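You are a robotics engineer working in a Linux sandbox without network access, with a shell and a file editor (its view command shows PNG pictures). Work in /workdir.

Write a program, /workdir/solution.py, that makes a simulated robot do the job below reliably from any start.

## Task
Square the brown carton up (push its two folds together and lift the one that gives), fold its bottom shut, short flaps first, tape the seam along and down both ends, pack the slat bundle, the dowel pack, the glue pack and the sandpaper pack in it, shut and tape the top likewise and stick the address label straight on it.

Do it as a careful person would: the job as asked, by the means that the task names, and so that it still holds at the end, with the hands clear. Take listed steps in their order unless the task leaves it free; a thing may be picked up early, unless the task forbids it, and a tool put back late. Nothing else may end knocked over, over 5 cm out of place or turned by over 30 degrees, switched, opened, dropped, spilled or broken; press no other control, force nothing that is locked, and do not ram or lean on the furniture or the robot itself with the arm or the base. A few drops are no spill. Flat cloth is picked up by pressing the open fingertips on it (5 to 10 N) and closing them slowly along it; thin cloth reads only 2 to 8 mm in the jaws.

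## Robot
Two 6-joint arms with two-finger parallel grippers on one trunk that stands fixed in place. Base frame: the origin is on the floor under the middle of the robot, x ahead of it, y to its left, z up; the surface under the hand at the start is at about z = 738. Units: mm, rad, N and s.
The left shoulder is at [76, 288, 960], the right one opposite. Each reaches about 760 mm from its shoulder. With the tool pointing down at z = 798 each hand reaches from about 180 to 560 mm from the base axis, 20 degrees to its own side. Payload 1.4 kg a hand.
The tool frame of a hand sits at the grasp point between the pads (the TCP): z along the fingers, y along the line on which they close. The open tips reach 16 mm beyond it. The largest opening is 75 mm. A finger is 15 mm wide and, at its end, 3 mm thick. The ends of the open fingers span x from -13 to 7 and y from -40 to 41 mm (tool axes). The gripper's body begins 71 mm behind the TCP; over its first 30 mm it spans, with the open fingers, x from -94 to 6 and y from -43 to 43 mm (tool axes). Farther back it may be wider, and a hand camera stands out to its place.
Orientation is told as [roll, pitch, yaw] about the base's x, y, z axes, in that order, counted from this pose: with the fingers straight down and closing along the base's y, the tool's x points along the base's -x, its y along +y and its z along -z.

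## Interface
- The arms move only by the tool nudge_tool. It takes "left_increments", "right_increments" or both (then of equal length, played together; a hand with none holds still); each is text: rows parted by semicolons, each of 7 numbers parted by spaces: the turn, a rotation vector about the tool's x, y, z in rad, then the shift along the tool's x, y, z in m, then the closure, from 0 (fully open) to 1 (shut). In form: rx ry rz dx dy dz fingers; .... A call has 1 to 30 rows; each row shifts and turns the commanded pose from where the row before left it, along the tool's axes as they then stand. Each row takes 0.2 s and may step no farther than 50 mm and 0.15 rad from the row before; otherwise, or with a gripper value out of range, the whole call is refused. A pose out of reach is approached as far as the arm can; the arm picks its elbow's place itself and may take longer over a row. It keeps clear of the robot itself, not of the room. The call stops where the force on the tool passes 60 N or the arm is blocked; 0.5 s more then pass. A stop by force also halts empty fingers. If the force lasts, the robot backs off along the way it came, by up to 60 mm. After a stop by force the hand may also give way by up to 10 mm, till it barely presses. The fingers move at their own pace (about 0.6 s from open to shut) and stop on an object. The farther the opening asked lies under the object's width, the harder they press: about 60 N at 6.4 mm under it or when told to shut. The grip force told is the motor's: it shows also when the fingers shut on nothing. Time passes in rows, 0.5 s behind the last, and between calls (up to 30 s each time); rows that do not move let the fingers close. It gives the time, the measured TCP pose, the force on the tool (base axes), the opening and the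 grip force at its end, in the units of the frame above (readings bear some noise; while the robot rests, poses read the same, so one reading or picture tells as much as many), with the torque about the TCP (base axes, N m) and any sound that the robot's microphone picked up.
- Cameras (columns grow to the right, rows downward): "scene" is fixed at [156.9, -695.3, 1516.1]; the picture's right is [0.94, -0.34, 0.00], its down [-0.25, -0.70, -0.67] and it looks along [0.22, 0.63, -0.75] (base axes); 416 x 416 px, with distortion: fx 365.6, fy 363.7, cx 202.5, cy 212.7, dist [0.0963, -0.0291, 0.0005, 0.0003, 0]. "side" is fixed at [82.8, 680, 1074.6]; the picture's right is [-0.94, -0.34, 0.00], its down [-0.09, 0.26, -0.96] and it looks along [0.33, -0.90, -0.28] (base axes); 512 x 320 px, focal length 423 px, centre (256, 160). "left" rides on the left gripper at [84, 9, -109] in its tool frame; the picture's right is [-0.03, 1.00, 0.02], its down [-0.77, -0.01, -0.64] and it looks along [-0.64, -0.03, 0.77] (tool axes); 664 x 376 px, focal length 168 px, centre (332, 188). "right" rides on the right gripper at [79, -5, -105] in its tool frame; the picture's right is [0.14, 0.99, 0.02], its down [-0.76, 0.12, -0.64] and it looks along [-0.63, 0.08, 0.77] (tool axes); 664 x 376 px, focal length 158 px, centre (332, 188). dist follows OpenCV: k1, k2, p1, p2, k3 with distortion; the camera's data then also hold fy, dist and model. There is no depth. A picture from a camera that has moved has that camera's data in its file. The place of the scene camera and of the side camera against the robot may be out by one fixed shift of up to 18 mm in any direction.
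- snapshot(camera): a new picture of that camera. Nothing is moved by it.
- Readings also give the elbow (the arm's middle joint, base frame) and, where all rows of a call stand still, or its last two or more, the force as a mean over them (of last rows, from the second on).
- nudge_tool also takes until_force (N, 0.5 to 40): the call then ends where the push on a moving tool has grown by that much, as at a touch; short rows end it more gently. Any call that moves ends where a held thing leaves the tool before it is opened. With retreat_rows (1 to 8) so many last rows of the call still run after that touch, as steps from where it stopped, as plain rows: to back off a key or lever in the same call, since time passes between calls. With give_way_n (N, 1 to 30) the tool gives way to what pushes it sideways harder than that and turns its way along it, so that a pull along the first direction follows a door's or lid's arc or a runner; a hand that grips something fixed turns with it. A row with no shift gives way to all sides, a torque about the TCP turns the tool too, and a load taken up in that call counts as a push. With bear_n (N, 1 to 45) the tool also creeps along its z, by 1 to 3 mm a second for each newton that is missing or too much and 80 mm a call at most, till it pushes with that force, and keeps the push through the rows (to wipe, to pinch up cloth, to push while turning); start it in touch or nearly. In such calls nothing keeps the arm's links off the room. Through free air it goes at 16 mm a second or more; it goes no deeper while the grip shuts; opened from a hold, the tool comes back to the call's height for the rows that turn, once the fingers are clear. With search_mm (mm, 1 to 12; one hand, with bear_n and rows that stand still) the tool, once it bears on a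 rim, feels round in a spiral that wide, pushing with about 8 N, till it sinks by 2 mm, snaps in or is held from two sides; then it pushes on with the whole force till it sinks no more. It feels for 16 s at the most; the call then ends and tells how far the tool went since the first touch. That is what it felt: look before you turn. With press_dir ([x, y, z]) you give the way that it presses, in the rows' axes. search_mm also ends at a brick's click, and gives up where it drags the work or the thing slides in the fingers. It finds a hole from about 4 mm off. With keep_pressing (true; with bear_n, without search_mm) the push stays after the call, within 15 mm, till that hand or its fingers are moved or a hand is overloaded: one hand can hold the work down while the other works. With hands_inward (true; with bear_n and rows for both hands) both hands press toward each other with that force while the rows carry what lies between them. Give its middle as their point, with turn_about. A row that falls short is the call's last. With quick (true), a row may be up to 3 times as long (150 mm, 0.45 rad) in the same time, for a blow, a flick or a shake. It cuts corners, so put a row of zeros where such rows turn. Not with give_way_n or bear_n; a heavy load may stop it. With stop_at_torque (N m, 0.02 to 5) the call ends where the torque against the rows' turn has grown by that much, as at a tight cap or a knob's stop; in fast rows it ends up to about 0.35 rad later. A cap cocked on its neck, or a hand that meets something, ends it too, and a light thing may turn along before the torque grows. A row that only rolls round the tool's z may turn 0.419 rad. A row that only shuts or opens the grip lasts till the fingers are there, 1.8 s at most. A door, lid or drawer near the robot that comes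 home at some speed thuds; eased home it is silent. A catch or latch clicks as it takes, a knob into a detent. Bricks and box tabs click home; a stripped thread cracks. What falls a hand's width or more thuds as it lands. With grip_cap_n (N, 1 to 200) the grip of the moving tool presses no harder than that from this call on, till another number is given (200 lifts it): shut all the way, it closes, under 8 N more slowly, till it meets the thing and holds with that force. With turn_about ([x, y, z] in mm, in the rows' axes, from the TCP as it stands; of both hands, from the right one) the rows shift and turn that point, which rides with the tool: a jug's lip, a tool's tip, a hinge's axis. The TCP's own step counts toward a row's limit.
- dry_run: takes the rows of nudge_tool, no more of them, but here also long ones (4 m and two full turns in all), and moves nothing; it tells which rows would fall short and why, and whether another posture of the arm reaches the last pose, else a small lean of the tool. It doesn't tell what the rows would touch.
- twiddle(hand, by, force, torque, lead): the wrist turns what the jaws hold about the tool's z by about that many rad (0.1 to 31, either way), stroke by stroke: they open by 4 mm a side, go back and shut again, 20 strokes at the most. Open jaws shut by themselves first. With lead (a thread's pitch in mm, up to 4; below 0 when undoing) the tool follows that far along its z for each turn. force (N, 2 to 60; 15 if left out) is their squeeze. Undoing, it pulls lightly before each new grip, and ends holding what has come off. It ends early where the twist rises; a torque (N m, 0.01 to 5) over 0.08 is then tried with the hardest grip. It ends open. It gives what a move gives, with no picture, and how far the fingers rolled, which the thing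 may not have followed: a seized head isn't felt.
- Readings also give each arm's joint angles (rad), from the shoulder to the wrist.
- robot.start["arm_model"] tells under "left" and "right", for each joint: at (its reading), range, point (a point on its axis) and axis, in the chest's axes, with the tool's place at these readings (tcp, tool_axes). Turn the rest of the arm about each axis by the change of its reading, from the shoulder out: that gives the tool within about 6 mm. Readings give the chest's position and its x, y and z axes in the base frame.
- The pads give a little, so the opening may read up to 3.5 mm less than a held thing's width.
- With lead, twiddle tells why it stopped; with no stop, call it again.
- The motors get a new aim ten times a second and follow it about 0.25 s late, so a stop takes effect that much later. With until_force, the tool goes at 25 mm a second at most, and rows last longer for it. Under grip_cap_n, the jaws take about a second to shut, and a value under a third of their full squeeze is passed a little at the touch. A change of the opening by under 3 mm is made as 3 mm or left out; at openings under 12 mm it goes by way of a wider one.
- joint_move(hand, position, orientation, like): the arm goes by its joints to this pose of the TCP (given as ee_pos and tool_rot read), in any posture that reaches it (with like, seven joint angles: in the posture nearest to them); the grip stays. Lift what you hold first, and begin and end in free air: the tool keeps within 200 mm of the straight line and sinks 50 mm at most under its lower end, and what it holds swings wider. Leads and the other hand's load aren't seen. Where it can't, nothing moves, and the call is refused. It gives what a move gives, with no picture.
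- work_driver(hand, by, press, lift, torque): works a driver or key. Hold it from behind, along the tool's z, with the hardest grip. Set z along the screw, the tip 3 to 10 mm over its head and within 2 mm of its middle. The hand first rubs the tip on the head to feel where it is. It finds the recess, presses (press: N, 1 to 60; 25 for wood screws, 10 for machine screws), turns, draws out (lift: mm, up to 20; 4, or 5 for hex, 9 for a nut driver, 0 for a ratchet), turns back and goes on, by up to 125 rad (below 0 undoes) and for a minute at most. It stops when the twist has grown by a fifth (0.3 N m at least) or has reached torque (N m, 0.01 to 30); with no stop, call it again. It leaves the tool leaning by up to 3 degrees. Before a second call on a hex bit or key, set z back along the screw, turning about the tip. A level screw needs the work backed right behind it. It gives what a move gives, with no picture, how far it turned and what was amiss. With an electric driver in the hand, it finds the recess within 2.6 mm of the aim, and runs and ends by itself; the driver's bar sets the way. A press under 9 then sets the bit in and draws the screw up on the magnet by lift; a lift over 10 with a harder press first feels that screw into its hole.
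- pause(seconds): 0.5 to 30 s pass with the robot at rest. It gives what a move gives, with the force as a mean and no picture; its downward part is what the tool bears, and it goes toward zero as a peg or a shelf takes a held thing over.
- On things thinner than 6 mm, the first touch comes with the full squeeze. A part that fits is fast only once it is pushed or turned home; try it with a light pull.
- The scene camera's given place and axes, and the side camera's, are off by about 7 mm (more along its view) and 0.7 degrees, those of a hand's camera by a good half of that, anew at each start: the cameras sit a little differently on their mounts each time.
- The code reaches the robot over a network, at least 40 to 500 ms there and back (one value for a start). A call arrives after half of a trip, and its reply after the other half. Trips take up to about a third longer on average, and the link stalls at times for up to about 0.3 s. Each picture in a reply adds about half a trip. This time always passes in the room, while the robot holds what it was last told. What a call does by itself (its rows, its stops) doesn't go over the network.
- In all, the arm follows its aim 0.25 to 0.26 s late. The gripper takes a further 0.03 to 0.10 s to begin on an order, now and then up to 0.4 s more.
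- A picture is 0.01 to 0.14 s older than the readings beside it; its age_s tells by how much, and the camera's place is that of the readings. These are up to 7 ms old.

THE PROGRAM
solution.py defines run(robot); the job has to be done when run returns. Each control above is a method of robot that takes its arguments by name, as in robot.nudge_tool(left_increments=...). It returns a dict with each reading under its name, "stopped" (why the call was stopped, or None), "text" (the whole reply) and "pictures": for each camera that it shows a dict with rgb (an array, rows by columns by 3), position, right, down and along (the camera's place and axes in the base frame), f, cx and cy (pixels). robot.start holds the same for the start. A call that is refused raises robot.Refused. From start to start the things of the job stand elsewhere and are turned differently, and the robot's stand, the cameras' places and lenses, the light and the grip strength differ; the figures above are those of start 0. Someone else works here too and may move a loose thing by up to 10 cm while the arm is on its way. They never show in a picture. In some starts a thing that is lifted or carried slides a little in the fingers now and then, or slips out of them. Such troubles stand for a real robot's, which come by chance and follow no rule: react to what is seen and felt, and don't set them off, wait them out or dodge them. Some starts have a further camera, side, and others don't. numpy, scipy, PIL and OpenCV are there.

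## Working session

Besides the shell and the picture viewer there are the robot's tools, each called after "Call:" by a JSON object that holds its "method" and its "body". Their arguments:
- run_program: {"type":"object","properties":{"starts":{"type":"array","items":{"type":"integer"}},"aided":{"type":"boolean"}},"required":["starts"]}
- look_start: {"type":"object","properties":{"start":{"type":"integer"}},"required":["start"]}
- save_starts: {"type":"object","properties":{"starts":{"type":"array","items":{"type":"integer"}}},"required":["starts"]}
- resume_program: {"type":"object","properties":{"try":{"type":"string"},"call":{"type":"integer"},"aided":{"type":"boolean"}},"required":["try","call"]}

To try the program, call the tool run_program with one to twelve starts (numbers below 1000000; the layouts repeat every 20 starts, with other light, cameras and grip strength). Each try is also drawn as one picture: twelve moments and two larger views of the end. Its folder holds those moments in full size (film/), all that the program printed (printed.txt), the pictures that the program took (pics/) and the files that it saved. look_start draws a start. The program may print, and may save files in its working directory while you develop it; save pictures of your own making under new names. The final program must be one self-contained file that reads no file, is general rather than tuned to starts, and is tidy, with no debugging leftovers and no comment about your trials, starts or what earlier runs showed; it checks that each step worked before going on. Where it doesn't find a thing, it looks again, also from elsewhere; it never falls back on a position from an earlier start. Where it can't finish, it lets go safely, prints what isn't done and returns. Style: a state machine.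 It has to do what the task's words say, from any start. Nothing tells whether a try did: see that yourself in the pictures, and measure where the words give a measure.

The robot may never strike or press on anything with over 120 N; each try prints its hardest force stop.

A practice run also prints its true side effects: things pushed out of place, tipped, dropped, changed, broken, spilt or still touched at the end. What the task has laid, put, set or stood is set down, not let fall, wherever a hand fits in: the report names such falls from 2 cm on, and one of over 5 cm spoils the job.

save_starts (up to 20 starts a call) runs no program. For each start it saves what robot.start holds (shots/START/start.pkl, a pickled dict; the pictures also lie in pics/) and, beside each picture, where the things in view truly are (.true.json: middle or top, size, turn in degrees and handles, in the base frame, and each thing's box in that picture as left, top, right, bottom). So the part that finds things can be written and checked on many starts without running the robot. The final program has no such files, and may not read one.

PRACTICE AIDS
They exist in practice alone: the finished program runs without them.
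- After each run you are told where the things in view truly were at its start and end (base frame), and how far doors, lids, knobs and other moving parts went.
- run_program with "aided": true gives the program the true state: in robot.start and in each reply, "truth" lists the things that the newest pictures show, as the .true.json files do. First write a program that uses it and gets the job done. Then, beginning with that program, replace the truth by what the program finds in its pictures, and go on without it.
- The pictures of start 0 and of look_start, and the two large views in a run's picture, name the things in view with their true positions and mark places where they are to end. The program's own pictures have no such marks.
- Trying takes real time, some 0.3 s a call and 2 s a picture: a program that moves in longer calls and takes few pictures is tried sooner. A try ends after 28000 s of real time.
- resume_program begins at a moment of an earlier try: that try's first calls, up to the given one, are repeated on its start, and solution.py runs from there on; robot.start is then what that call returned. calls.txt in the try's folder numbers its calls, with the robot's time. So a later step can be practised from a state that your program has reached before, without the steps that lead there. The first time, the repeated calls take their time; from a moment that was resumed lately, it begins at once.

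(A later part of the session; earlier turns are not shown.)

```bash
cd /workdir/dev; cat job.py
```

```text
# ---------------------------------------------------------------- the job
SHORT, LONG = (0, 2), (1, 3)
END = {"right": 0, "left": 2}           # the carton's side that each hand works on
BROAD = {"right": 3, "left": 1}
FLAP_GRIPS = [pinches(reach - 20, FLAP - 14) for reach in REACH_OF_WALL[::-1]] * 2
TAPING_GRIP = frame((-50, -17.5, -3), turn(EY, rad(-10)) @ turn(EZ, math.pi) @ DOWN)
GUN_GRIPS = np.array([frame((x, -17.5, -3), turn(EX, rad(roll)) @ turn(EY, rad(-pitch)) @ DOWN)
                      for x, pitch in ((-85, -15), (-68, 0), (-58, 15), (-50, 30), (-50, 42)) for roll in (0, -18, 18)])
ROLLER = placed(140.5, -49.5, 0, rad(45))
# The roller's way, from the middle of the carton's top: along the seam, up, the gun's tilt, and its push along and up.
UP_THE_WALL = [(165, -65, 45, 0, 0), (140, -65, 45, 0, 0), (137, -65, 45, -5, 0), (137, -32, 45, -5, 0), (137, 0, 45, -5, 0),
               (143, 12, 45, 0, 0), (140, 36, 45, 0, 0)]
ALONG_THE_TOP = [(112, 36, 40, 0, 0), (112, 13, 40, 0, -4), (70, 13, 40, 0, -4), (25, 13, 40, 0, -4), (-20, 13, 40, 0, -4), (-15, 50, 40, 0, 0)]


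def top_of(carton):
    return carton.pose() @ placed(0, 0, TOP)


def gun_poses(carton, rows, grip=TAPING_GRIP):
    along, up, tilt = np.transpose(rows)[:3]
    return top_of(carton)[..., None, :, :] @ placed(along, 0, up) @ about(0, SQUARE) @ about(2, -np.radians(tilt)) @ inverse(ROLLER) @ grip


def taping_options(carton):
    """The right hand's way with the gun, and how the open left one may hold both flaps down meanwhile."""
    rows = UP_THE_WALL[::3] + ALONG_THE_TOP[1::3]
    holds = np.array([placed(along, 0, 4, rad(heading)) @ about(1, rad(-tilt)) @ about(2, math.pi * flip) @ frame(-DOWN @ TIP, DOWN)
                      for along in (-92, -105) for heading in (0, -15, 15, 30) for tilt in (0, 12, 24, 36) for flip in (0, 1)])
    balls = np.column_stack([apply(inverse(TAPING_GRIP), GUN_BALLS[:, :3]), GUN_BALLS[:, 3] - 6])
    return {"right": Options(gun_poses(carton, rows)[None], 22, balls),
            "left": Options(np.repeat((top_of(carton) @ holds)[:, None], len(rows), 1), WIDEST, liking=20 * np.abs(holds[:, 1, 1]) + holds[:, 0, 3] / 8)}


def squaring_poses(place):
    """The hands beside the folds of the flat carton, and the right one pushing it over."""
    lean = lambda tilt: place[..., :3, :3] @ aim((math.sin(rad(tilt)), 0, -math.cos(rad(tilt))), -EY)
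    at = lambda x, z, tilt: frame((place @ (x, 0, z, 1))[..., :3] - lean(tilt) @ TIP, lean(tilt))
    return {"left": np.stack([at(-228, 45, 50), at(-228, 0, 50), at(-207, 0, 50)], -3),
            "right": np.stack([at(228, 45, -50), at(228, 0, -50), at(-25, 165, -50)], -3)}


class Job(Bench):
    """The states of the job. Each one looks at how things stand, does one step if that is needed, and names the next state."""

    def __init__(self, robot):
        super().__init__(robot)
        self.views, self.places, self.gun_home = [], {}, None
        self.strips, self.labelled = 0, False

    def end_in_work(self):
        return "top" if self.carton.other_flaps else "bottom"

    # ------------------------------------------------------------ getting ready
    def survey(self):
        arms = self.arms
        unknown = [(np.eye(4), vec(2000, 2000, 825)), (placed(1550, 0, 0), vec(1000, 2000, 1020))]
        for hand in sorted(HANDS, key=lambda h: -SIDE[h] * arms.tip(h)[1]):
            arms.travel(hand, tool_pose(hand, HOME), unknown)
            arms.grip(hand, 0)
        swing = -0.01 * len(self.views) * np.eye(6)[0]
        for q in SURVEY:
            arms.move({h: arms.route(h, tool_pose(h, q + swing), unknown + [(placed(0, -1000 * SIDE[h], 0), vec(2000, 1000, 3000))], True)
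                       for h in HANDS}, step=45)
            self.views += [arms.look(h) for h in HANDS]
        self.take_stock(self.views)
        self.views = []
        return self.choose_places

    def choose_places(self):
        grid = lambda xs, ys, yaws: placed(*np.transpose(list(itertools.product(xs, ys, [self.floor], np.radians(yaws)))))
        packs = [self.things[name] for name in PACKS]
        fixed = self.around(*packs)
        borne = lambda places, x, y: np.all([self.on_table((places @ (a, b, 0, 1))[:, :3]) for a in (-x, x) for b in (-y, y)], 0)

        def clear(places, x, y):
            rim = np.array([(a, b, 20, 1) for a in np.linspace(-x, x, 9) for b in np.linspace(-y, y, 5)])
            return np.min([gap_to_box((places @ rim.T).swapaxes(1, 2), *box).min(1) for box in fixed[1:]], 0)

        places = grid(range(320, 441, 20), range(-60, 141, 20), range(-100, -79, 5))
        score = np.min([rate(h, Options(poses), [fixed] * 3) for h, poses in squaring_poses(places).items()]
                       + [clear(places, 205, 136), 100 * borne(places, 240, 45)], 0)
        score -= [apart(T, placed(380, 0, self.floor, -SQUARE)) / 30 + apart(T, self.carton.place()) / 100 for T in places]
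        self.places["flat"] = places[score.argmax()]
        places = grid(range(340, 441, 10), range(-80, 101, 10), range(-80, -54, 5))
        score = np.minimum(clear(places, 124, 89) / 3, AMPLE) + 100 * borne(places, 110, 75)
        self.places["work"] = places[np.argmax(score - [apart(T, placed(375, 0, self.floor, rad(-65))) / 8 for T in places])]
        return self.clear_space

    def work_zones(self):
        """Where nothing may lie while the carton is worked on."""
        zones = [(self.places["work"] @ about(2, yaw), vec(180, 125, 0)) for yaw in (0, SQUARE)]
        if self.carton.pitch and not self.carton.other_flaps:
            zones += [(self.places["flat"], vec(325, 80, 0))] + [(blend(self.carton.place(), self.places["flat"], s), vec(210 + 15 * s, 140 + 15 * s, 0))
                                                                   for s in (0.3, 0.65, 1)]
        return zones

    def is_handy(self, pack, poses, rating=10):
        """Whether a hand can take the pack from straight above at these poses."""
        grips = pack_grips(pack)[0][:2]
        options = Options(shifted(poses[:, None, None] @ grips[:, None], vec(0, 55)[:, None] * EZ).reshape(-1, 2, 4, 4), self.jaws_for(pack))
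        return np.max([rate(h, options, [self.around(pack)] * 2).reshape(-1, 2) for h in HANDS], (0, 2)) > rating

    def shift_pack(self, pack):
        """Takes a pack to a handy place out of the way, or rakes it nearer; tells whether either could be done."""
        zones, (grips, liking) = self.work_zones(), pack_grips(pack)
        goals = placed(*np.transpose(list(itertools.product(range(200, 600, 25), range(-600, 601, 25), [pack.pose[2, 3]],
                                                            np.radians(range(0, 180, 30))))))
        goals = goals[self.is_free(pack, goals, [(T, half + 8) for T, half in zones], 20) & (goals[:, 1, 3] * pack.pose[1, 3] > -20000)]
        handy, roomy = self.is_handy(pack, goals, 22), self.is_free(pack, goals, [(T, half + 25) for T, half in zones], 32)
        cost = (np.linalg.norm(goals[:, :2, 3] - pack.pose[:2, 3], axis=1) + np.hypot(goals[:, 0, 3] - 330, np.abs(goals[:, 1, 3]) - 420) / 2
                + 400 * ~handy + 200 * ~roomy)
        order = np.argsort(cost)
        order = order[handy[order] | ~self.is_free(pack, pack.pose, zones, -30)]
        order = np.r_[order[:30], order[30::1 + len(order) // 70]]
        goals, cost = np.vstack([goals[order], goals[order] @ about(2, math.pi)]), np.tile(cost[order], 2)
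        if len(goals):
            options, scenes = self.carry_options(pack, grips, liking - cost[:, None] / 40, goals, 55), [self.scene(pack)] * 4
            hand = self.handiest(options, scenes)
            if rate(hand, options[hand], scenes).max() >= ENOUGH:
                goal, grip = divmod(self.plan({hand: options[hand]}, scenes, f"move the {pack.name}")[hand], len(grips))
                self.pick(pack, hand, grips[grip], 55)
                self.go({hand: shifted(goals[goal] @ grips[grip], 55 * EZ)})
                self.put_down(hand, goals[goal])
                self.check_on(pack, hand)
                return True
        hand = "left" if pack.pose[1, 3] > 0 else "right"
        inward = (vec(60, 300 * SIDE[hand], 0) - pack.pose[:3, 3]) * (1, 1, 0)
        steps = [turn(EZ, rad(angle)) @ unit(inward) * length for angle in range(-60, 61, 15) for length in range(40, 201, 20)]
        steps = [s for s in steps if self.is_free(pack, shifted(pack.pose, np.linspace(s / 2, s, 5)), margin=12).all()]
        if np.linalg.norm(inward) < 480 or not steps:
            return False
        goal = shifted(pack.pose, min(steps, key=lambda s: abs(np.linalg.norm(inward - s) - 440)))

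        def check():
            self.check_on(pack, hand)
            return pack.pose

        axis = np.abs(inward @ pack.pose[:3, :2]).argmax()
        out = -np.sign(inward @ pack.pose[:3, axis]) * np.eye(3)[axis]
        self.shove(pack.pose, goal, {hand: (pack.half * out + (pack.half[2] - 16) * EZ, out)}, 0.45, 0.0, lambda T: self.scene(pack), check)
        pack.pose = goal
        self.examine(pack)
        return True

    def clear_space(self):
        zones = self.work_zones()
        packs = [self.things[name] for name in PACKS if self.things[name] not in self.packed]
        in_the_way = [pack for pack in packs if not self.is_free(pack, pack.pose, zones, -30)]
        flat = abs(self.carton.shear) > rad(75)
        laid_out = not flat or apart(self.carton.place(), self.places["flat"]) < 28
        for pack in in_the_way + [pack for pack in packs if laid_out and not self.is_handy(pack, pack.pose[None])]:
            if self.shift_pack(pack):
                return self.clear_space
        return self.square if laid_out else self.lay_out

    def lay_out(self):
        self.slide_carton(self.places["flat"])
        return self.clear_space

    # ------------------------------------------------------------ squaring and standing up
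    def square(self):
        if abs(self.carton.shear) < rad(25):
            return self.stand_up
        if self.carton.shear > rad(75):
            self.open_folds()
        self.push_over()
        self.inspect()
        return self.square

    def open_folds(self):
        """Pushes the two folds together, lifts the right one and raises its wall to past upright."""
        arms = self.arms
        poses = squaring_poses(self.carton.place())
        for hand in HANDS:
            arms.grip(hand, 0)
        self.go({h: poses[h][0] for h in HANDS})
        self.glance()
        place = self.carton.place()
        turns = {h: T[0, :3, :3] for h, T in squaring_poses(place).items()}
        beside = lambda h, out, up: self.touching(h, turns[h], apply(place, (-SIDE[h] * out, 0, up)))
        table = self.feel_table(lambda h, up: beside(h, 226, up))
        arms.move({h: [beside(h, out, table[h] + up) for out in (220, 197)] for h, up in zip(HANDS, (-2, 8))}, step=5)
        left, right = (arms.tip(h) for h in HANDS)
        span = lambda: (arms.tip("right") - arms.tip("left")) @ place[:3, 0]
        flat_span, pivot = span(), right - 172 * place[:3, 0] - left

        def raise_to(angle, force):
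            hinge = pivot + left + place[:3, 0] * ((arms.tip("left") - left) @ place[:3, 0])
            tip = hinge + 172 * place[:3, :3] @ (math.cos(rad(angle)), 0, math.sin(rad(angle)))
            arms.move({"right": self.touching("right", turns["right"], tip, force * unit(left - tip))}, step=7)
            if np.linalg.norm(arms.tip("left") - left) > 30 or arms.tip("left")[2] > left[2] + 6:
                raise Trouble("the left fingers have slipped off the fold")
            if angle == 22 and np.linalg.norm(arms.tip("right") - hinge) < 160:
                raise Trouble("the right fingers have slipped off the fold")

        for angle, force in ((0, 5), (8, 7), (8, 12), (9, 16), (10, 20), (11, 24), (12, 28)):
            raise_to(angle, force)
            if span() < flat_span - 9:
                break
        for angle, force in ((22, 10), (35, 6), (50, 4)):
            raise_to(angle, force)
        self.carton = self.carton.moved(place @ placed(-87 + 56, 0, 0))._replace(shear=rad(40))
        for angle in (65, 80, 95, 110):
            raise_to(angle, 3)
        arms.wait(2)
        for angle in (95, 80, 65, 55):
            raise_to(angle, 0)
        self.carton = self.carton.moved(place @ placed(-87 + 41, 0, 0))._replace(shear=rad(28))
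        arms.move({h: drawn_back(arms.aimed[h], 40) for h in HANDS})
        self.inspect()
        if self.carton.shear > rad(75):
            raise Trouble("the carton hasn't opened")

    def push_over(self):
        """Takes the lying carton's upper fold between open fingers, and holds it far past square so that it springs back to square."""
        arms = self.arms
        foot_of = lambda carton: carton.place() @ placed(122 - 87 * math.sin(carton.shear), 0, 3)
        tilted = lambda tilt: foot[:3, :3] @ aim((math.sin(rad(tilt)), 0, -math.cos(rad(tilt))), -EY)

        def straddling(angle, force=0.0):
            lower_tip = apply(foot @ about(1, -rad(angle)), (172 - 29 / math.sin(rad(angle)), 0, -3))
            return self.touching("right", tilted(-35), lower_tip + foot[:3, :3] @ (-20, 0, 14), -force * EZ)

        stopping = lambda out, up: self.touching("left", tilted(48), apply(foot, (-248 - out, 0, up)))
        foot, first = foot_of(self.carton), max(90 - math.degrees(self.carton.shear), 45)
        arms.grip("left", 0)
        arms.grip("right", 50)
        self.go({"right": drawn_back(straddling(first), 60), "left": stopping(20, 45)})
        self.glance()
        foot = foot_of(self.carton)
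        arms.move({"left": [stopping(15, 4), stopping(0, -1)]}, step=15)
        arms.move({"right": [drawn_back(straddling(first), 60)] + [straddling(angle) for angle in np.linspace(first, 116, 10)]
                   + [straddling(116, 7)]}, step=15)
        arms.move({"left": [stopping(40, 15), stopping(130, 55)]}, step=20)
        arms.move({"right": [straddling(angle, 7) for angle in np.linspace(116, 137, 5)]})
        arms.wait(7)
        arms.move({"right": [straddling(angle) for angle in np.linspace(135, 80, 12)] + [drawn_back(straddling(80), 60)]})
        self.carton = self.carton.moved(foot @ placed(-107, 0, 0))._replace(shear=rad(10))

    def stand_up(self):
        """Takes the carton by a long flap and stands it at its place, with the end in work up."""
        goal = self.places["work"]
        if not self.carton.pitch and apart(self.carton.place(), goal) < 25:
            return self.pack if self.end_in_work() == "top" else self.fold_short
        for share in (1.0, 0.7, 0.4):
            place = blend(self.carton.place() @ placed(0, -50 * self.carton.pitch, 0), goal, share)
            tries = []
            for side in LONG[:1] if self.carton.pitch else LONG:
                stages, flaps = self.carton_way(side, place, 6)
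                options = Options(self.pinch_way(flaps, FLAP_GRIPS[side][:, None]), 4, liking=-np.abs(FLAP_GRIPS[side][:, 1, 3]) / (10 if self.carton.pitch else 30))
< truncated lines 254-301 >
...------------------------------------------------------------ folding
    def push_flaps(self, sides, steps):
        """Folds two opposite flaps with the fingertips. A step gives the least angle, the distance from the hinge and the flap, and the push."""
        def angle_of(hand, angle):
            return max(rad(angle), self.carton.angle(sides[hand]) if angle < steps[-3][0] else 0)

        def point(hand, angle, distance, out):
            return apply(self.carton.hinge(sides[hand], angle_of(hand, angle)), (5 + out, 0, distance))

        def poses(step):
            return {h: self.touching(h, turns[h], point(h, *step[:3]), -step[3] * self.carton.hinge(sides[h], angle_of(h, step[0]))[:3, 0])
                    for h in HANDS}

        stages = [self.carton.folded([sides["left"]], angle_of("left", s[0])).folded([sides["right"]], angle_of("right", s[0])) for s in steps]
        turns = self.plan_touch({h: [point(h, *step[:3]) for step in steps] for h in HANDS},
                                [self.around() + stage.boxes() for stage in stages], "fold the flaps")
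        self.go(poses(steps[0]))
        self.glance()
        for a, b in zip(steps, steps[1:]):
            path = [poses(step) for step in np.linspace(a, b, 2 + int(abs(a[0] - b[0]) / 6))[1:]]
            self.arms.move({h: [p[h] for p in path] for h in HANDS}, step=12)
            if b is steps[-3]:
                self.arms.wait(7)
                PEEK(self)

    def fold_short(self):
        carton = self.carton
        deepest, wanted, near = (106, 50, 60) if self.packed else (152, 78, 44)
        if min(carton.flap0, carton.flap2) > rad(wanted) or max(carton.flap1, carton.flap3) > rad(20):
            return self.fold_long
        if min(carton.flap0, carton.flap2) < rad(18):
            self.crease([side for side in SHORT if carton.angle(side) < rad(18)])
        else:
            rest = 0.6 * deepest
            self.push_flaps(END, [(25, 55, 22, 0), (70, 50, 0, 2), (deepest, near, 0, 5), (rest - 10, 50, 0, 0), (rest - 10, 50, 30, 0)])
            self.carton = self.carton.folded(SHORT, rad(rest))
        self.inspect()
        return self.stand_up

    def fold_long(self):
        carton = self.carton
        left, right = (math.degrees(carton.angle(BROAD[h])) for h in HANDS)
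        if min(left, right) < 18:
            self.crease([side for side in LONG if carton.angle(side) < rad(18)])
        elif min(left, right) < 42:
            self.push_flaps(BROAD, [(20, 62, 25, 0), (45, 62, 0, 2), (70, 62, 0, 3), (92, 62, 0, 7), (46, 62, 0, 0), (46, 62, 30, 0)])
            self.carton = self.carton.folded(LONG, rad(51))
        else:
            return self.ready_gun
        self.inspect()
        return self.fold_long

    def crease(self, sides):
        """Bends one of these flaps over between the fingers. The other hand keeps short flaps that stand up out of its way."""
        arms, carton = self.arms, self.carton
        holding = min(carton.flap0, carton.flap2) < rad(84) and tuple(sides) == LONG
        lying = frame((0, 0, 0), turn(EY, rad(47)) @ DOWN) @ placed(52, 0, 26)
        holds = np.array([placed(0, aside, -6) @ about(2, rad(heading + flip)) @ about(0, rad(roll)) @ lying for aside in (0, -25, 25)
                          for heading in (0, -12, 12) for flip in (0, 180) for roll in (0, -15, 15)])
        tries = []
        for last in (75, 60, 48):
            for side, hand in itertools.product(sides, HANDS):
                angles = np.linspace(carton.angle(side), rad(last), 5)
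                stages = [carton.folded(SHORT if side in LONG else [], SQUARE).folded([side], angle) for angle in np.r_[angles[0], angles, 0.55 * angles[-1]]]
                scenes = [self.around() + stage.boxes([side]) for stage in stages]
                options = {hand: Options(self.pinch_way(carton.hinge(side, np.r_[angles, 0.55 * angles[-1]]), FLAP_GRIPS[side][:, None])[:, [*range(6), 7]], 4)}
                if holding:
                    hold_path = [shifted(top_of(carton) @ holds, up * EZ) for up in (0, 0, 0, 0, 130, 130, 130)]
                    options[OTHER[hand]] = Options(np.stack(hold_path, 1), liking=-np.abs(holds[:, 1, :3]) @ (6, 0, 6))
                    scenes = [self.around() + stage.boxes([side, *SHORT]) for stage in stages]
                tries.append((choose(options, scenes)[0], last, side, hand, options, scenes))
            if max(t[0] for t in tries) >= 14:
                break
        _, last, side, hand, options, scenes = max(tries, key=lambda t: t[0])
        ways = self.plan(options, scenes, "crease a flap")
        grip, holder = FLAP_GRIPS[side][ways[hand]], OTHER[hand]

        def bend(first, last, force=5.0):
            flaps = self.carton.hinge(side, np.radians(np.linspace(first, last, 2 + int(abs(last - first) / 4))))
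            arms.move({hand: [leaning(hand, flap @ grip, -force * EZ, torque=-0.04 * force * flap[:3, 1]) for flap in flaps]})

        if holding:
            arms.grip(holder, 0)
            self.go({holder: options[holder].poses[ways[holder], -1], hand: options[hand].poses[ways[hand], 0]})
        self.pinch(hand, lambda: self.pinch_way(self.carton.hinge(side, vec(self.carton.angle(side))), grip), 40)
        if holding:
            hold = top_of(self.carton) @ holds[ways[holder]]
            arms.move({holder: [shifted(hold, 60 * EZ), leaning(holder, hold, -4 * EZ, (-52, 0, -26))]}, step=12)
        bend(math.degrees(self.carton.angle(side)), last / 2)
        if holding:
            arms.move({holder: [hold, shifted(hold, 130 * EZ)]}, step=20)
        bend(last / 2, last)
        arms.wait(3)
        PEEK(self)
        bend(last, 0.55 * last, 0)
        self.carton = self.carton.folded([side], rad(0.55 * last)).folded(SHORT if holding else [], rad(86))
        self.release(hand)

    # ------------------------------------------------------------ taping
    def ready_gun(self):
        """Turns the gun on the table till the hand can take it the way round that taping needs."""
        if apart(self.carton.place(), self.places["work"]) >= 45:
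            return self.stand_up
        gun = self.things["tape gun"]
        self.examine(gun)
        scene = self.scene(gun)
        ready = lambda poses: rate("right", Options(shifted(poses[:, None] @ TAPING_GRIP, vec(0, 110)[:, None] * EZ), 40), [scene] * 2)
        if ready(gun.pose[None])[0] >= 12:
            return self.tape
        goals = shifted(gun.pose @ about(2, np.radians(range(-130, 131, 10))),
                        vec(*itertools.product(range(-160, 161, 40), range(-160, 161, 40), [0]))[:, None]).reshape(-1, 4, 4)
        goals = goals[self.is_free(gun, goals, self.work_zones(), 25)]
        self.shift_gun(goals[ready(goals) >= 24])
        return self.ready_gun

    def shift_gun(self, goals):
        """Moves the gun close over the table to the nearest of these goals that it can get to."""
        gun = self.things["tape gun"]
        grips = np.vstack([GUN_GRIPS, [TAPING_GRIP]])
        ways = np.array([[blend(gun.pose, goal, s) for s in np.linspace(0, 1, 9)] for goal in goals]).reshape(-1, 9, 4, 4)
        cost = np.array([apart(gun.pose, goal) / 25 for goal in goals]) + 15 * ~self.is_free(gun, ways[:, 1:-1], margin=8).all(1)
        if not len(goals):
            raise Trouble("there is no room to turn the tape gun")
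        options = self.carry_options(gun, grips, grips[:, 0, 3] / 6 - 40 * np.abs(grips[:, 1, 2]) - cost[:, None], goals, 55)["right"]
        goal, grip = divmod(self.plan({"right": options}, [self.scene(gun)] * 4, "move the tape gun")["right"], len(grips))
        rise = 15 if self.is_free(gun, ways[goal, 1:-1], margin=8).all() else 100
        self.pick(gun, "right", grips[grip], rise)
        self.gun_home = gun.pose if self.gun_home is None else self.gun_home
        self.arms.move({"right": shifted(ways[goal] @ self.held["right"][1], rise * EZ)}, step=15)
        self.put_down("right", goals[goal], rise)

    def tape(self):
        """Runs a strip up the right end and along the seam to past its middle, while the left hand holds the flaps down."""
        arms, gun = self.arms, self.things["tape gun"]
        shut = lambda: self.carton.folded(range(4), SQUARE)
        way = self.plan(taping_options(self.carton), [self.around(gun) + shut().boxes()] * 5, "tape the seam")["left"]
        hold = lambda: taping_options(self.carton)["left"].poses[way, 0]
        self.pick(gun, "right", TAPING_GRIP, 110)
        self.gun_home = gun.pose if self.gun_home is None else self.gun_home
        grip, aside = self.held["right"][1], 0.0
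        roller = (inverse(grip) @ ROLLER)[:3, 3]

        def roll(rows):
            nonlocal aside
            top = top_of(self.carton)
            arms.heard.clear()
            for row in rows:
                T = shifted(gun_poses(self.carton, [row], grip)[0], aside * top[:3, 1])
                arms.move({"right": leaning("right", T, top[:3, :3] @ (row[3], 0, row[4]), roller)}, step=10)
                aside = np.clip(aside - 0.6 * apply(inverse(top) @ arms.pose("right"), roller)[1], -20, 20)
                LOG("     roll", row, apply(inverse(top) @ arms.pose("right"), roller), round(aside))
            return arms.heard.count("rip")

        arms.grip("left", WIDEST)
        self.go({"right": gun_poses(self.carton, [(180, -20, 45)], grip)[0], "left": shifted(hold(), 80 * EZ)})
        self.glance()
        arms.move({"left": [shifted(hold(), 65 * EZ)] + [leaning("left", hold(), -force * EZ, TIP) for force in (6, 14)]}, step=12)
        self.carton = shut()
        self.glance()
        roll(UP_THE_WALL)
        roll(ALONG_THE_TOP)
        PEEK(self)
        arms.move({"left": [hold(), shifted(hold(), 70 * EZ)]})
        self.go({"right": shifted(gun.pose @ grip, 110 * EZ)})
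        self.put_down("right", gun.pose)
        self.inspect()
        if min(self.carton.flap1, self.carton.flap3) < rad(80):
            raise Trouble("the tape hasn't stuck")
        self.strips += 1
        return {2: self.tip_over, 4: self.return_gun}.get(self.strips, self.turn_round)

    def turn_round(self):
        """Turns the shut carton, stroke by stroke, till its other end is on the right."""
        goal = self.places["work"] @ about(2, math.pi)
        if apart(self.carton.place(), goal) < 35:
            self.carton = self.carton.moved(self.carton.place() @ about(2, math.pi))
            return self.ready_gun
        left = wrap(yaw_of(goal) - self.carton.yaw)
        self.slide_carton(goal @ about(2, left / math.ceil(abs(left) / rad(100) + 1e-6) - left))
        return self.turn_round

    def return_gun(self):
        gun = self.things["tape gun"]
        self.examine(gun)
        if apart(gun.pose, self.gun_home) < 35:
            return self.stick_label
        self.shift_gun(shifted(self.gun_home @ about(2, np.radians((0, -6, 6))), vec((0, 0, 0), (-12, 0, 0))[:, None]).reshape(-1, 4, 4))
        return self.return_gun

    # ------------------------------------------------------------ turning over and packing
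    def tip_over(self):
        """Lifts the carton between two fingertips, off its middle, so that it swings onto its side."""
        arms, carton = self.arms, self.carton
        steps = [(30, -55, 125), (0, -55, 125), (0, -25, 207), (0, -25, 142), (30, -25, 142)]
        point = lambda h, out, ahead, up: apply(self.carton.place(), (-SIDE[h] * (124 + out), ahead, up))
        lying = lambda c: Carton(0, 0, self.floor, 0, SQUARE, other_flaps=SQUARE).moved(c.place() @ placed(0, -14, 0))
        inward = {h: SIDE[h] * carton.place()[:3, 0] for h in HANDS}
        turns = self.plan_touch({h: [point(h, *step) for step in steps] for h in HANDS},
                                [self.around() + c.boxes() for c in [carton] * 3 + [lying(carton)] * 2],
                                "turn the carton over", {h: TURNS[TURNS[:, :, 2] @ inward[h] > 0.76] for h in HANDS})
        poses = lambda step, force=0: {h: self.touching(h, turns[h], point(h, *step), force * inward[h]) for h in HANDS}
        self.go(poses(steps[0]))
        self.glance()
        for step, force, pace in zip([0, 1, 1, 2, 3, 3, 4], (0, 0, 7, 7, 7, 0, 0), (10, 10, 8, 4, 5, 8, 10)):
            arms.move(poses(steps[step], force), step=pace)
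        self.carton = lying(self.carton)
        self.inspect()
        return self.stand_up if self.carton.other_flaps else self.tip_over

    def slot_for(self, pack):
        """Two rows of two layers, the flat packs below."""
        layer, row = divmod(PACKS.index(pack.name), 2)
        below = 2 * self.things[PACKS[row]].half[2] * layer
        return self.carton.place() @ placed(0, (33, -31)[row], 9 + below + pack.half[2])

    def pack(self):
        waiting = [self.things[name] for name in PACKS if self.things[name] not in self.packed]
        if not waiting:
            return self.fold_short
        pack = waiting[0]
        grips, liking = pack_grips(pack)
        ends = np.array([placed(along, 0, abs(tilt) / 3) @ about(0, rad(tilt)) @ about(2, end)
                         for along in (0, -6, 6) for tilt in range(-12, 13, 4) for end in (0, math.pi)])
        liking = liking - 25 * np.abs(ends[:, 1:2, 2])
        rise = 2 * TOP + FLAP + 20 + pack.half[0] / 4 + pack.half[2] - (self.slot_for(pack)[2, 3] - self.floor)
        options, scenes = self.carry_options(pack, grips, liking, self.slot_for(pack) @ ends, rise), [self.scene(pack)] * 4
        hand = self.handiest(options, scenes)
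        if rate(hand, options[hand], scenes).max() < ENOUGH and self.shift_pack(pack):
            return self.pack
        end, grip = divmod(self.plan({hand: options[hand]}, scenes, f"pack the {pack.name}")[hand], len(grips))
        self.pick(pack, hand, grips[grip], 70)
        over = lambda: above(hand, self.slot_for(pack) @ ends[end] @ self.held[hand][1], rise)
        self.go({hand: over()})
        self.glance()
        self.arms.move({hand: over()})
        self.put_down(hand, self.slot_for(pack) @ ends[end], rise)
        self.packed.append(pack)
        if len(waiting) == 1:
            self.inspect()
        return self.pack

    def stick_label(self):
        return None

    # ------------------------------------------------------------ when a step hasn't worked
    def let_go(self):
        """Puts down what the hands hold and draws them back."""
        for hand in HANDS:
            if hand in self.held and not self.holds(hand):
                self.forget_load(hand)
            if hand not in self.held and self.arms.opening[hand] < 25 and self.arms.width(hand) > 1:
                self.arms.move({hand: self.arms.pose(hand)}, step=15)
                self.arms.grip(hand, min(self.arms.width(hand) + 25, WIDEST))
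        for hand in HANDS if self.carton else ():
            self.back_off(hand)
        for hand, (thing, grip) in list(self.held.items()):
            self.go({hand: shifted(thing.pose @ grip, 60 * EZ)})
            self.put_down(hand, thing.pose)
```

```bash
cd /workdir/dev; sed -n 252,303p job.py
```

```text
                stages, flaps = self.carton_way(side, place, 6)
                options = Options(self.pinch_way(flaps, FLAP_GRIPS[side][:, None]), 4, liking=-np.abs(FLAP_GRIPS[side][:, 1, 3]) / (10 if self.carton.pitch else 30))
                scenes = [self.around() + stage.boxes([side]) for stage in stages[:1] + stages + stages[-1:]]
                tries += [(rate(h, options, scenes).max(), h, side, options, scenes) for h in HANDS]
            score, hand, side, options, scenes = max(tries, key=lambda t: t[0])
            if score >= 15:
                break
        grip = FLAP_GRIPS[side][self.plan({hand: options}, scenes, "move the carton")[hand]]
        way = lambda: self.pinch_way(self.carton_way(side, place, 16)[1], grip)
        path = self.pinch(hand, way, WIDEST if self.carton.pitch else 40)
        self.arms.move({hand: path[2:-1]}, step=14)
        self.carton = self.carton.moved(place)._replace(pitch=0.0)
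        self.release(hand)
        self.inspect()
        return self.stand_up

    def carton_way(self, side, place, count):
        """The carton on its way to stand at a place, and the poses of the flap that it is taken by."""
        carton, stages, flaps = self.carton, [], []
        for s in np.linspace(0, 1, count):
            stages.append(carton.moved(blend(carton.place(), place, s))._replace(pitch=carton.pitch * (1 - s)))
            bend, lift = (-rad(28) * (1 - s) ** 0.7, 5 * math.sin(math.pi * s)) if carton.pitch else (0, 0)
            flaps.append(shifted(stages[-1].hinge(side, carton.angle(side) + bend), lift * EZ))
        edge = (0, 0, FLAP - 10)
        at_rest = shifted(flaps[0], apply(carton.hinge(side, carton.angle(side)), edge) - apply(flaps[0], edge))
        return stages[:1] + stages, np.array([at_rest] + flaps)

    @staticmethod
    def pinch_way(flaps, grips):
        """The hand's poses while it holds a flap, with its approach before them and its retreat after."""
        poses = flaps @ grips
        return np.concatenate([drawn_back(poses[..., :1, :, :]), poses, drawn_back(poses[..., -1:, :, :])], -3)

    def pinch(self, hand, way, opening):
        """Takes hold of a flap at the start of a way, which is worked out anew after a last look."""
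        self.arms.grip(hand, opening)
        self.go({hand: way()[0]})
        self.glance()
        path = way()
        self.arms.move({hand: path[:2]}, step=12)
        self.arms.grip(hand, 0)
        if not 1.2 < self.arms.width(hand) < 9:
            raise Trouble("the flap isn't between the fingers")
        return path

    def release(self, hand):
        self.arms.grip(hand, 30)
        self.arms.move({hand: drawn_back(self.arms.aimed[hand])})

    # ------------------------------------------------------------ folding
    def push_flaps(self, sides, steps):
        """Folds two opposite flaps with the fingertips. A step gives the least angle, the distance from the hinge and the flap, and the push."""
```

```bash
cd /workdir/dev; cat bench.py
```

```text
# ---------------------------------------------------------------- what is known of the bench, and skills for working at it
HOME = vec(-0.3, 0.0, 1.5, 1.2, 1.7, -0.2)
ASIDE = vec(-0.9, 0.0, 1.6, 1.2, 2.2, -0.2)
SURVEY = [HOME, (0.1, 0.5, 1.9, 1.3, 0.9, 1.1), (-0.5, 0.2, 2.2, 0.3, 1.1, 1.9), (0.1, 0.2, 2.3, -0.2, 1.3, 1.9),
          (0.5, 0.5, 1.4, 1.4, 2.1, 1.1), (-0.7, -0.1, 1.7, 1.3, 1.8, -0.4), (0.3, 0.6, 1.7, 1.1, 2.5, -1.6),
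          (0.0, 0.2, 2.3, 1.0, 2.4, -1.8), (0.7, 0.1, 2.2, 1.4, 1.6, -1.8)]
HEADINGS = {"tape gun": range(-90, 91, 10), "flat carton": range(-132, -47, 6), "label": range(-40, 41, 10),
            "leaflet": range(-21, 22, 3)}
GUN_BALLS = vec((-140, -17, 0, 18), (-110, -17, 0, 18), (-80, -17, 0, 18), (140, -49, 14, 15), (140, -49, -14, 15),
                (128, -20, 16, 10), (128, -20, -16, 10), (100, -25, -12, 17),
                *[(35 + 30 * math.cos(a), 9 + 30 * math.sin(a), 0, 29) for a in np.radians(range(0, 360, 60))])
GUN_WEIGHT, GUN_CENTRE = 4.5, vec(15, -5, 0)
NEAR = 14.0                             # mm by which a thing may be off its expected place without a new plan


def balls_in_hand(thing, grip):
    """Balls that cover a held thing, in tool axes."""
    if thing.name == "tape gun":
        balls = GUN_BALLS
    else:
        (length, width), radius = thing.half[:2] - thing.half[2], thing.half[2]
        balls = vec(*[(x, y, 0, radius) for x in np.linspace(-length, length, 5) for y in (-width, width)])
    return np.column_stack([apply(inverse(grip), balls[:, :3]), balls[:, 3]])


def pack_grips(pack):
    """Tool poses in a pack's axes that take it by its width, and how much each is liked."""
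    grips, liking = [], []
    for pitch, roll, flip in itertools.product((0, -15, 15, 30, 42, -30), (0, -12, 12), (0, 1)):
        R = about(2, math.pi * flip) @ about(0, rad(roll)) @ about(1, -rad(pitch)) @ frame((0, 0, 0), DOWN)
        lowest = apply(R, [(x, y, 16) for x in (-13, 7) for y in (-35, 35)])[:, 2].min()
        grips.append(shifted(R, -2 * R[:3, 0] * EX + EZ * (max(5 - pack.half[2], pack.half[2] - 24) - lowest)))
        liking.append(-abs(pitch) / 8 - abs(roll))
    return np.array(grips), np.array(liking)


def pinches(half_width, depth):
    """Tool poses that pinch a sheet near its edge (x is the sheet's normal, z points over the edge)."""
    grips = []
    for slant, along, flip in itertools.product(np.radians(range(-90, 91, 15)), np.linspace(-half_width, half_width, 7), (1, -1)):
        fingers = vec(0, -math.sin(slant), -math.cos(slant))
        grip = frame((0, along, depth), aim(fingers, flip * np.cross(EX, fingers)))
        body = np.column_stack([apply(grip, HAND_BALLS[:, :3]), HAND_BALLS[:, 3]])
        if gap_to_box(body, frame((0, 0, depth - 100)), vec(0, half_width + 15, 114)).min() > 3:
            grips.append(grip)
    return np.array(grips)


def above(hand, T, rise):
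    """Tool poses over these. High up, the arm gets there only with the fingers leaning outward."""
    foot = placed(*np.moveaxis(T[..., :3, 3], -1, 0), np.arctan2(T[..., 1, 3] - 300 * SIDE[hand], T[..., 0, 3] - 60))
    along_jaws = rise * EZ - min(rise, 115) * T[..., 2:3, 1] * T[..., :3, 1]
    return shifted(foot @ about(1, -rad(max(rise - 115, 0) / 6)) @ inverse(foot) @ T, along_jaws)


def drawn_back(T, distance=55):
    return T @ placed(0, 0, -distance)


class Bench:
    def __init__(self, robot):
        self.arms = Arms(robot)
        self.table, self.floor = None, 740.0
        self.things, self.carton, self.packed = {}, None, []
        self.held = {}                  # hand: the thing and the tool's pose in its axes

    # ------------------------------------------------------------ room to move
    def around(self, *without):
        """Boxes for the table, the walls behind and beside it, and the things on it but the carton."""
        skipped = [*without, *self.packed, *(thing for thing, _ in self.held.values())]
        boxes = [(self.table, TABLE_HALF * (3, 3, 1)), (self.table @ frame(TABLE_HALF * (2, 0, 0)), TABLE_HALF * (1, 3, 20)),
                 (self.table @ frame(TABLE_HALF * (0, -2.05, 0)), TABLE_HALF * (3, 1, 20))]
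        return boxes + [box for thing in self.things.values() if thing not in skipped for box in thing.boxes()]

    def scene(self, *without):
        return self.around(*without) + self.carton.boxes()

    def on_table(self, points, margin=0.0):
        return covered(points, [(self.table, TABLE_HALF)], -margin)

    def plan(self, options, scenes, purpose):
        """The way for each hand that works. A hand that doesn't is taken out of the other's way."""
        score, ways = choose(options, scenes)
        if score < ENOUGH:
            raise Trouble(f"there is no room to {purpose}")
        for hand, way in ways.items():
            if OTHER[hand] not in ways:
                q = np.vstack([self.arms.joints(hand), joints_for(hand, options[hand].poses[way])[0]])
                self.make_way(OTHER[hand], arm_balls(hand, np.linspace(q[:-1], q[1:], 3).reshape(-1, 6), 40).reshape(1, -1, 4))
        return ways

    def handiest(self, options, scenes):
        return max(options, key=lambda h: rate(h, options[h], scenes).max())

    def make_way(self, hand, balls):
        if gap_between(self.arms.balls(hand), balls)[0] < 70 and hand not in self.held:
            self.take_view(hand, self.carton.pose()[:3, 3], avoid=balls)

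    def go(self, goals):
        """Takes the hands to free poses, one after the other."""
        arms = self.arms
        room = {h: arm_balls(h, joints_for(h, T)[0], arms.width(h), arms.carried[h]) for h, T in goals.items()}
        gap = lambda h: gap_between(room[h], arms.balls(OTHER[h]))[0]
        order = sorted(goals, key=gap, reverse=True)
        if gap(order[0]) < 15 or not arms.route(order[0], goals[order[0]], self.scene()):
            arms.travel(OTHER[order[0]], tool_pose(OTHER[order[0]], ASIDE), self.scene())
        for hand in order:
            arms.travel(hand, goals[hand], self.scene())

    def back_off(self, hand):
        """Draws a hand away from whatever it is close to."""
        T = self.arms.pose(hand)
        ways = np.array([unit(d) for d in itertools.product((-1, 0, 1), (-1, 0, 1), (0, 1, 3)) if any(d)] + [-T[:3, 2]])
        poses = shifted(T, ways[:, None] * vec(20, 40, 60)[:, None])
        q, margin = joints_for(hand, poses)
        balls = arm_balls(hand, q.reshape(-1, 6), self.arms.width(hand), self.arms.carried[hand])
        gaps = np.min([gap_to_self(hand, balls), gap_between(balls, self.arms.balls(OTHER[hand])),
                       gap_to_boxes(balls, self.scene())], 0).reshape(-1, 3)
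        merit = np.minimum(gaps, 30).sum(1) - 15 * ways @ T[:3, 2] + 2000 * np.minimum(margin.min(1) - 0.04, 0)
        self.arms.move({hand: [T, poses[merit.argmax(), -1]]}, step=15)

    # ------------------------------------------------------------ looking
    def take_stock(self, views):
        """Learns the arms' errors, the table and where everything lies from views of the whole table."""
        errors, height, _ = calibrate(views, self.arms.errors, self.floor, match_marks, (20, 20, 8, 8, 3, 3, 1.5, 1.5, 1, 1))
        errors, height, _ = calibrate(views, errors, height, match_grain, (6, 3, 2, 1, 1, 1))
        flat = self.find_all(views, find_table(views, height), ["tape gun", "flat carton"])["flat carton"]
        for tolerances in ((4, 2, 1, 1), (1, 0.5, 0.5, 0.5)):
            errors, height, share = calibrate(views, errors, height, match_grain, tolerances, flat.boxes())
        if share < 0.4:
            raise Trouble("the views of the table don't agree")
        self.table, self.floor = find_table(views, height), height
        self.things = self.find_all(views, self.table, KINDS)
        self.arms.errors = errors
        self.arms.aimed = {h: self.arms.pose(h) for h in HANDS}
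        self.carton = Carton(0, 0, height, 0, SQUARE, rad(88)).moved(self.things.pop("flat carton").pose)

    @staticmethod
    def find_all(views, table, names):
        found, (ahead, aside, _) = {}, apply(inverse(table), MAP).transpose(2, 0, 1)
        for thing in map(Thing, names):
            thing.pose, thing.half, thing.clarity = thing.search(
                views, table, [box for other in found.values() for box in other.boxes()],
                {"leaflet": ahead > 0, "label": aside < 150}.get(thing.name, True),
                yaw_of(table) + np.radians(HEADINGS.get(thing.name, range(0, 180, 12))))
            if thing.clarity < 0.1:
                raise Trouble(f"the {thing.name} isn't found")
            found[thing.name] = thing
        return found

    def take_view(self, hand, target, distances=(290, 400), avoid=None, unlike=()):
        """Takes a hand to where its camera sees the target, from another side than the cameras at unlike."""
        poses = viewpoints(target, distances)
        scores, q = rate(hand, Options(poses[:, None], self.arms.width(hand), touching=0), [self.around()]), joints_for(hand, poses)[0]
        poses, q = poses[scores >= 20], q[scores >= 20]
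        if not len(q):
            raise Trouble(f"the {hand} camera can't get a view")
        balls, sights = arm_balls(hand, q, self.arms.width(hand)), (poses @ CAMERA)[:, :3, 3] - target
        others = [self.arms.balls(OTHER[hand])] + ([] if avoid is None else [avoid])
        gap = np.min([gap_between(balls, b) - 35 for b in others] + [gap_to_boxes(balls, self.scene())], 0)
        merit = np.minimum(gap, 40) - 2 * np.abs(q - self.arms.joints(hand)).max(1) + np.minimum(SIDE[hand] * poses[:, 1, 3] - 100, 0) / 12
        for eye in unlike:
            merit -= 20 * np.maximum(sights @ unit(eye - target) / np.linalg.norm(sights, axis=1), 0.3)
        self.arms.travel(hand, poses[merit.argmax()] if gap[merit.argmax()] > 5 else tool_pose(hand, ASIDE), self.scene())

    def views_of(self, target, hands, distances=(290, 400), views=()):
        """These views and one more from each of the hands, each from another side."""
        views = list(views)
        for hand in hands:
            if hand not in self.held:
                self.take_view(hand, target, distances, unlike=[view.pose[:3, 3] for view in views])
                views.append(self.arms.look(hand))
        return views

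    def see_carton(self, views):
        return True

    def inspect(self):
        """Looks the carton over from two sides, and from more if that leaves doubt."""
        views = []
        for _ in range(3):
            views = self.views_of(self.carton.pose()[:3, 3], HANDS, views=views)
            if self.see_carton(views):
                return
        raise Trouble("the carton isn't found")

    def glance(self):
        """Looks at the carton from where the hands are, just before they touch it."""
        before = self.carton.pose()
        if not self.see_carton([self.arms.look(h) for h in HANDS]) or apart(before, self.carton.pose()) > NEAR:
            raise Trouble("the carton has moved")

    def see_thing(self, thing, views, reach):
        others = [box for other in self.things.values() if other is not thing for box in other.boxes()] + [self.footprint(self.carton)]
        yaws = yaw_of(thing.pose) + np.radians(range(-84, 85, 12) if thing.name in PACKS else range(-50, 51, 10))
        pose, half, fit = thing.fit(views, self.floor, *thing.pose[:2, 3], yaw_of(thing.pose))
        if fit < 0.7 * thing.clarity:
            pose, half, fit = thing.search(views, self.table, others, np.linalg.norm(MAP[..., :2] - thing.pose[:2, 3], axis=-1) < reach, yaws)
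        NOTE.append("fit %.2f/%.2f" % (fit, thing.clarity))
        if fit > 0.55 * thing.clarity:
            thing.pose, thing.half = pose, half
        return fit > 0.55 * thing.clarity

    def examine(self, thing):
        """Finds a thing again from close by, or else from farther off."""
        hand, views = "left" if thing.pose[1, 3] > 0 else "right", []
        for distances, reach in (((200, 330), 130), ((300, 450), 250), ((350, 520), 700)):
            views = self.views_of(thing.pose[:3, 3], [hand] * 2, distances, views)
            if self.see_thing(thing, views, reach):
                return
        raise Trouble(f"the {thing.name} isn't found")

    def check_on(self, thing, hand):
        """Looks at a thing from over it, just before the hand touches it."""
        before = thing.pose
        if not self.see_thing(thing, [self.arms.look(hand)], 130) or apart(before, thing.pose) > 1.5 * NEAR:
            thing.pose = before
            self.examine(thing)
            raise Trouble(f"the {thing.name} has moved")

    @staticmethod
    def footprint(carton, margin=0.0):
        lying = carton.pitch > 1
        return carton.place(), vec(124 + 87 * abs(math.sin(carton.shear)), 136 if lying else 89, 0) + margin

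    # ------------------------------------------------------------ pushing with the fingertips
    def plan_touch(self, points, scenes, purpose, turns=None):
        """How to turn the shut hands so that their fingertips can go through these points."""
        turns = turns or {h: TURNS for h in points}
        ways = self.plan({h: Options(tips_at(points[h], turns[h])) for h in points}, scenes, purpose)
        for hand in points:
            self.arms.grip(hand, 0)
        return {h: turns[h][way] for h, way in ways.items()}

    @staticmethod
    def touching(hand, R, point, force=(0, 0, 0)):
        return leaning(hand, frame(point - R @ TIP, R), force, TIP)

    @staticmethod
    def shove_options(start, goal, contacts, steepness):
        """For fingertips that push a thing along; a contact is a point of its side and the way out from there."""
        stages = [(start, 22, 50), (start, 18, 0), (blend(start, goal, 0.5), 8, 0), (goal, 8, 0), (goal, 22, 50)]
        options = {}
        for h, (point, out) in contacts.items():
            turns = TURNS[(TURNS[:, 2, 2] < -steepness) & ((TURNS[:, :, 2] @ stages[2][0][:3, :3] @ out < 0.01) | (len(contacts) == 1))]
            options[h] = Options(tips_at([apply(T, point + gap * out + up * EZ) for T, gap, up in stages], turns), liking=-10 * turns[:, 2, 2])
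        return options, [stage[0] for stage in stages]

    def feel_table(self, poses):
        """Lowers the fingertips to the table; poses gives each hand's pose at a height. Tells the heights at which they touch."""
        heights = {h: -7.0 for h in HANDS}
        for _ in range(2):
            self.arms.move({h: poses(h, heights[h] - 2) for h in HANDS}, step=10, rows=2)
            heights = {h: self.arms.tip(h)[2] - self.floor for h in HANDS}
        if max(heights.values()) > 14:
            raise Trouble("the fingers have come down on something")
        return heights

    def shove(self, start, goal, contacts, steepness, clamp, scene_at, check):
        """Pushes a thing along with fingertips. With a clamping force they go right down to the table."""
        options, stages = self.shove_options(start, goal, contacts, steepness)
        ways = self.plan(options, [scene_at(T) for T in stages], "push it along")

        def pose(hand, T, gap, up=0.0, force=0.0):
            point, out = contacts[hand]
            tip = apply(T, point + gap * out + (up + table[hand]) * EZ)
            return self.touching(hand, options[hand].poses[ways[hand], 0, :3, :3], tip, -force * T[:3, :3] @ out)

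        table = {h: 0.0 for h in HANDS}
        for hand in contacts:
            self.arms.grip(hand, 0)
        self.go({h: pose(h, start, 22, 50) for h in contacts})
        start = check()
        self.arms.move({h: pose(h, start, 18, 25) for h in contacts}, step=10)
        if clamp:
            table = self.feel_table(lambda h, up: pose(h, start, 18, up))
        way = [blend(start, goal, s) for s in np.linspace(0, 1 + 8 / apart(start, goal), 12)]
        for steps in ([(start, 18), (start, 3), *[(T, 3, 0, clamp) for T in way]], [(goal, 3), (goal, 18), (goal, 22, 50)]):
            self.arms.move({h: [pose(h, *step) for step in steps] for h in contacts}, step=10)

    def slide_carton(self, goal):
        """Slides the flat carton between two fingertips at its folds, or turns the shut one by its long walls."""
        carton, start = self.carton, self.carton.place()
        if carton.pitch:
            choices = [{h: (vec(-SIDE[h] * 204, ahead, 0.5), -SIDE[h] * EX) for h in HANDS} for ahead in (0, 35, -35, 70, -70, 100, 115)]
        else:
            way, height = np.sign(wrap(yaw_of(goal) - carton.yaw)), top_of(carton)[2, 3] - self.floor - 25
            choices = [{h: (s * SIDE[h] * point + height * EZ, s * SIDE[h] * out) for h in HANDS} for s in (1, -1)
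                       for point, out in ((vec(-80 * way, 89, 0), EY), (vec(124, 55 * way, 0), EX))]
        scene_at = lambda T: self.around() + carton.moved(T).boxes()

        def rating(contacts):
            options, stages = self.shove_options(start, goal, contacts, 0.7)
            return min(choose(options, [scene_at(T) for T in stages])[0], 20)

        def check():
            self.glance()
            return self.carton.place()

        self.shove(start, goal, max(choices, key=rating), 0.7, 4.0 if carton.pitch else 0.0, scene_at, check)
        self.carton = self.carton.moved(goal)
        self.inspect()

    # ------------------------------------------------------------ picking up and putting down
    def carry_options(self, thing, grips, liking, goals, rise):
        """For each hand, every grip with every goal: over the thing, at it, over the goal and at that."""
        last = (goals[:, None] @ grips).reshape(-1, 4, 4)
        first, liking = np.tile(thing.pose @ grips, (len(goals), 1, 1)), np.broadcast_to(liking, (len(goals), len(grips))).ravel()
        return {h: Options(np.stack([above(h, first, 55), first, above(h, last, rise), last], 1), self.jaws_for(thing) - 8, liking=liking)
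                for h in HANDS}

    @staticmethod
    def width_of(thing):
        return 2 * (GUN_HANDLE[1] if thing.name == "tape gun" else thing.half)[1]

    def jaws_for(self, thing):
        return min(self.width_of(thing) + 26, WIDEST)

    def holds(self, hand):
        return hand in self.held and abs(self.arms.width(hand) - self.width_of(self.held[hand][0])) < 10

    def pick(self, thing, hand, grip, rise):
        arms = self.arms
        arms.grip(hand, self.jaws_for(thing))
        self.go({hand: shifted(thing.pose @ grip, 55 * EZ)})
        self.check_on(thing, hand)
        arms.move({hand: [shifted(thing.pose @ grip, up * EZ) for up in (45, 0)]}, step=12)
        arms.grip(hand, 0, 200 if thing.name == "tape gun" else 22)
        grip = inverse(thing.pose) @ blend(thing.pose @ grip, arms.pose(hand), 0.5)
        self.held[hand], arms.carried[hand] = (thing, grip), balls_in_hand(thing, grip)
        if thing.name == "tape gun":
            arms.weight[hand] = GUN_WEIGHT, apply(inverse(grip), GUN_CENTRE)
        if self.holds(hand):
            arms.move({hand: shifted(thing.pose @ grip, rise * EZ)}, step=12)
        if not self.holds(hand):
            raise Trouble(f"the {thing.name} isn't in the hand")

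    def put_down(self, hand, goal, rise=55):
        """Lowers the held thing, which hangs over its goal, and lets go of it."""
        arms, (thing, grip) = self.arms, self.held[hand]
        if not self.holds(hand):
            raise Trouble(f"the {thing.name} has slipped out")
        arms.move({hand: [above(hand, goal @ grip, up) for up in (min(rise, 115), 10, -3)]}, step=15, rows=3)
        arms.weight[hand] = 0.0, TIP
        arms.move({hand: shifted(goal @ grip, -3 * EZ)}, rows=3)
        arms.grip(hand, min(arms.width(hand) + 14, WIDEST))
        self.forget_load(hand)
        thing.pose = goal
        arms.move({hand: [above(hand, goal @ grip, up) for up in (np.clip(rise, 55, 115), max(rise, 55))]}, step=20)

    def forget_load(self, hand):
        del self.held[hand]
        self.arms.carried[hand], self.arms.weight[hand] = NO_BALLS, (0.0, TIP)

    def is_free(self, thing, poses, zones=(), margin=22.0):
        """Whether the thing would lie on the table at these poses, off all other things and out of the zones."""
        boxes = thing.boxes(np.eye(4))
        spread = np.stack(np.meshgrid(np.linspace(-1, 1, 5), (-1, 1), 0), -1).reshape(-1, 3)
        rim = np.vstack([apply(part, spread * half) for part, half in boxes])
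        points = rim @ poses[..., :3, :3].swapaxes(-1, -2) + poses[..., None, :3, 3]
        others = [box for other in self.things.values() if other is not thing for box in other.boxes()] + [self.footprint(self.carton)]
        borne = self.on_table(points[..., len(spread) * (len(boxes) > 1):, :], margin)
        return borne.all(-1) & ~(covered(points, others, margin) | covered(points, zones)).any(-1)
```

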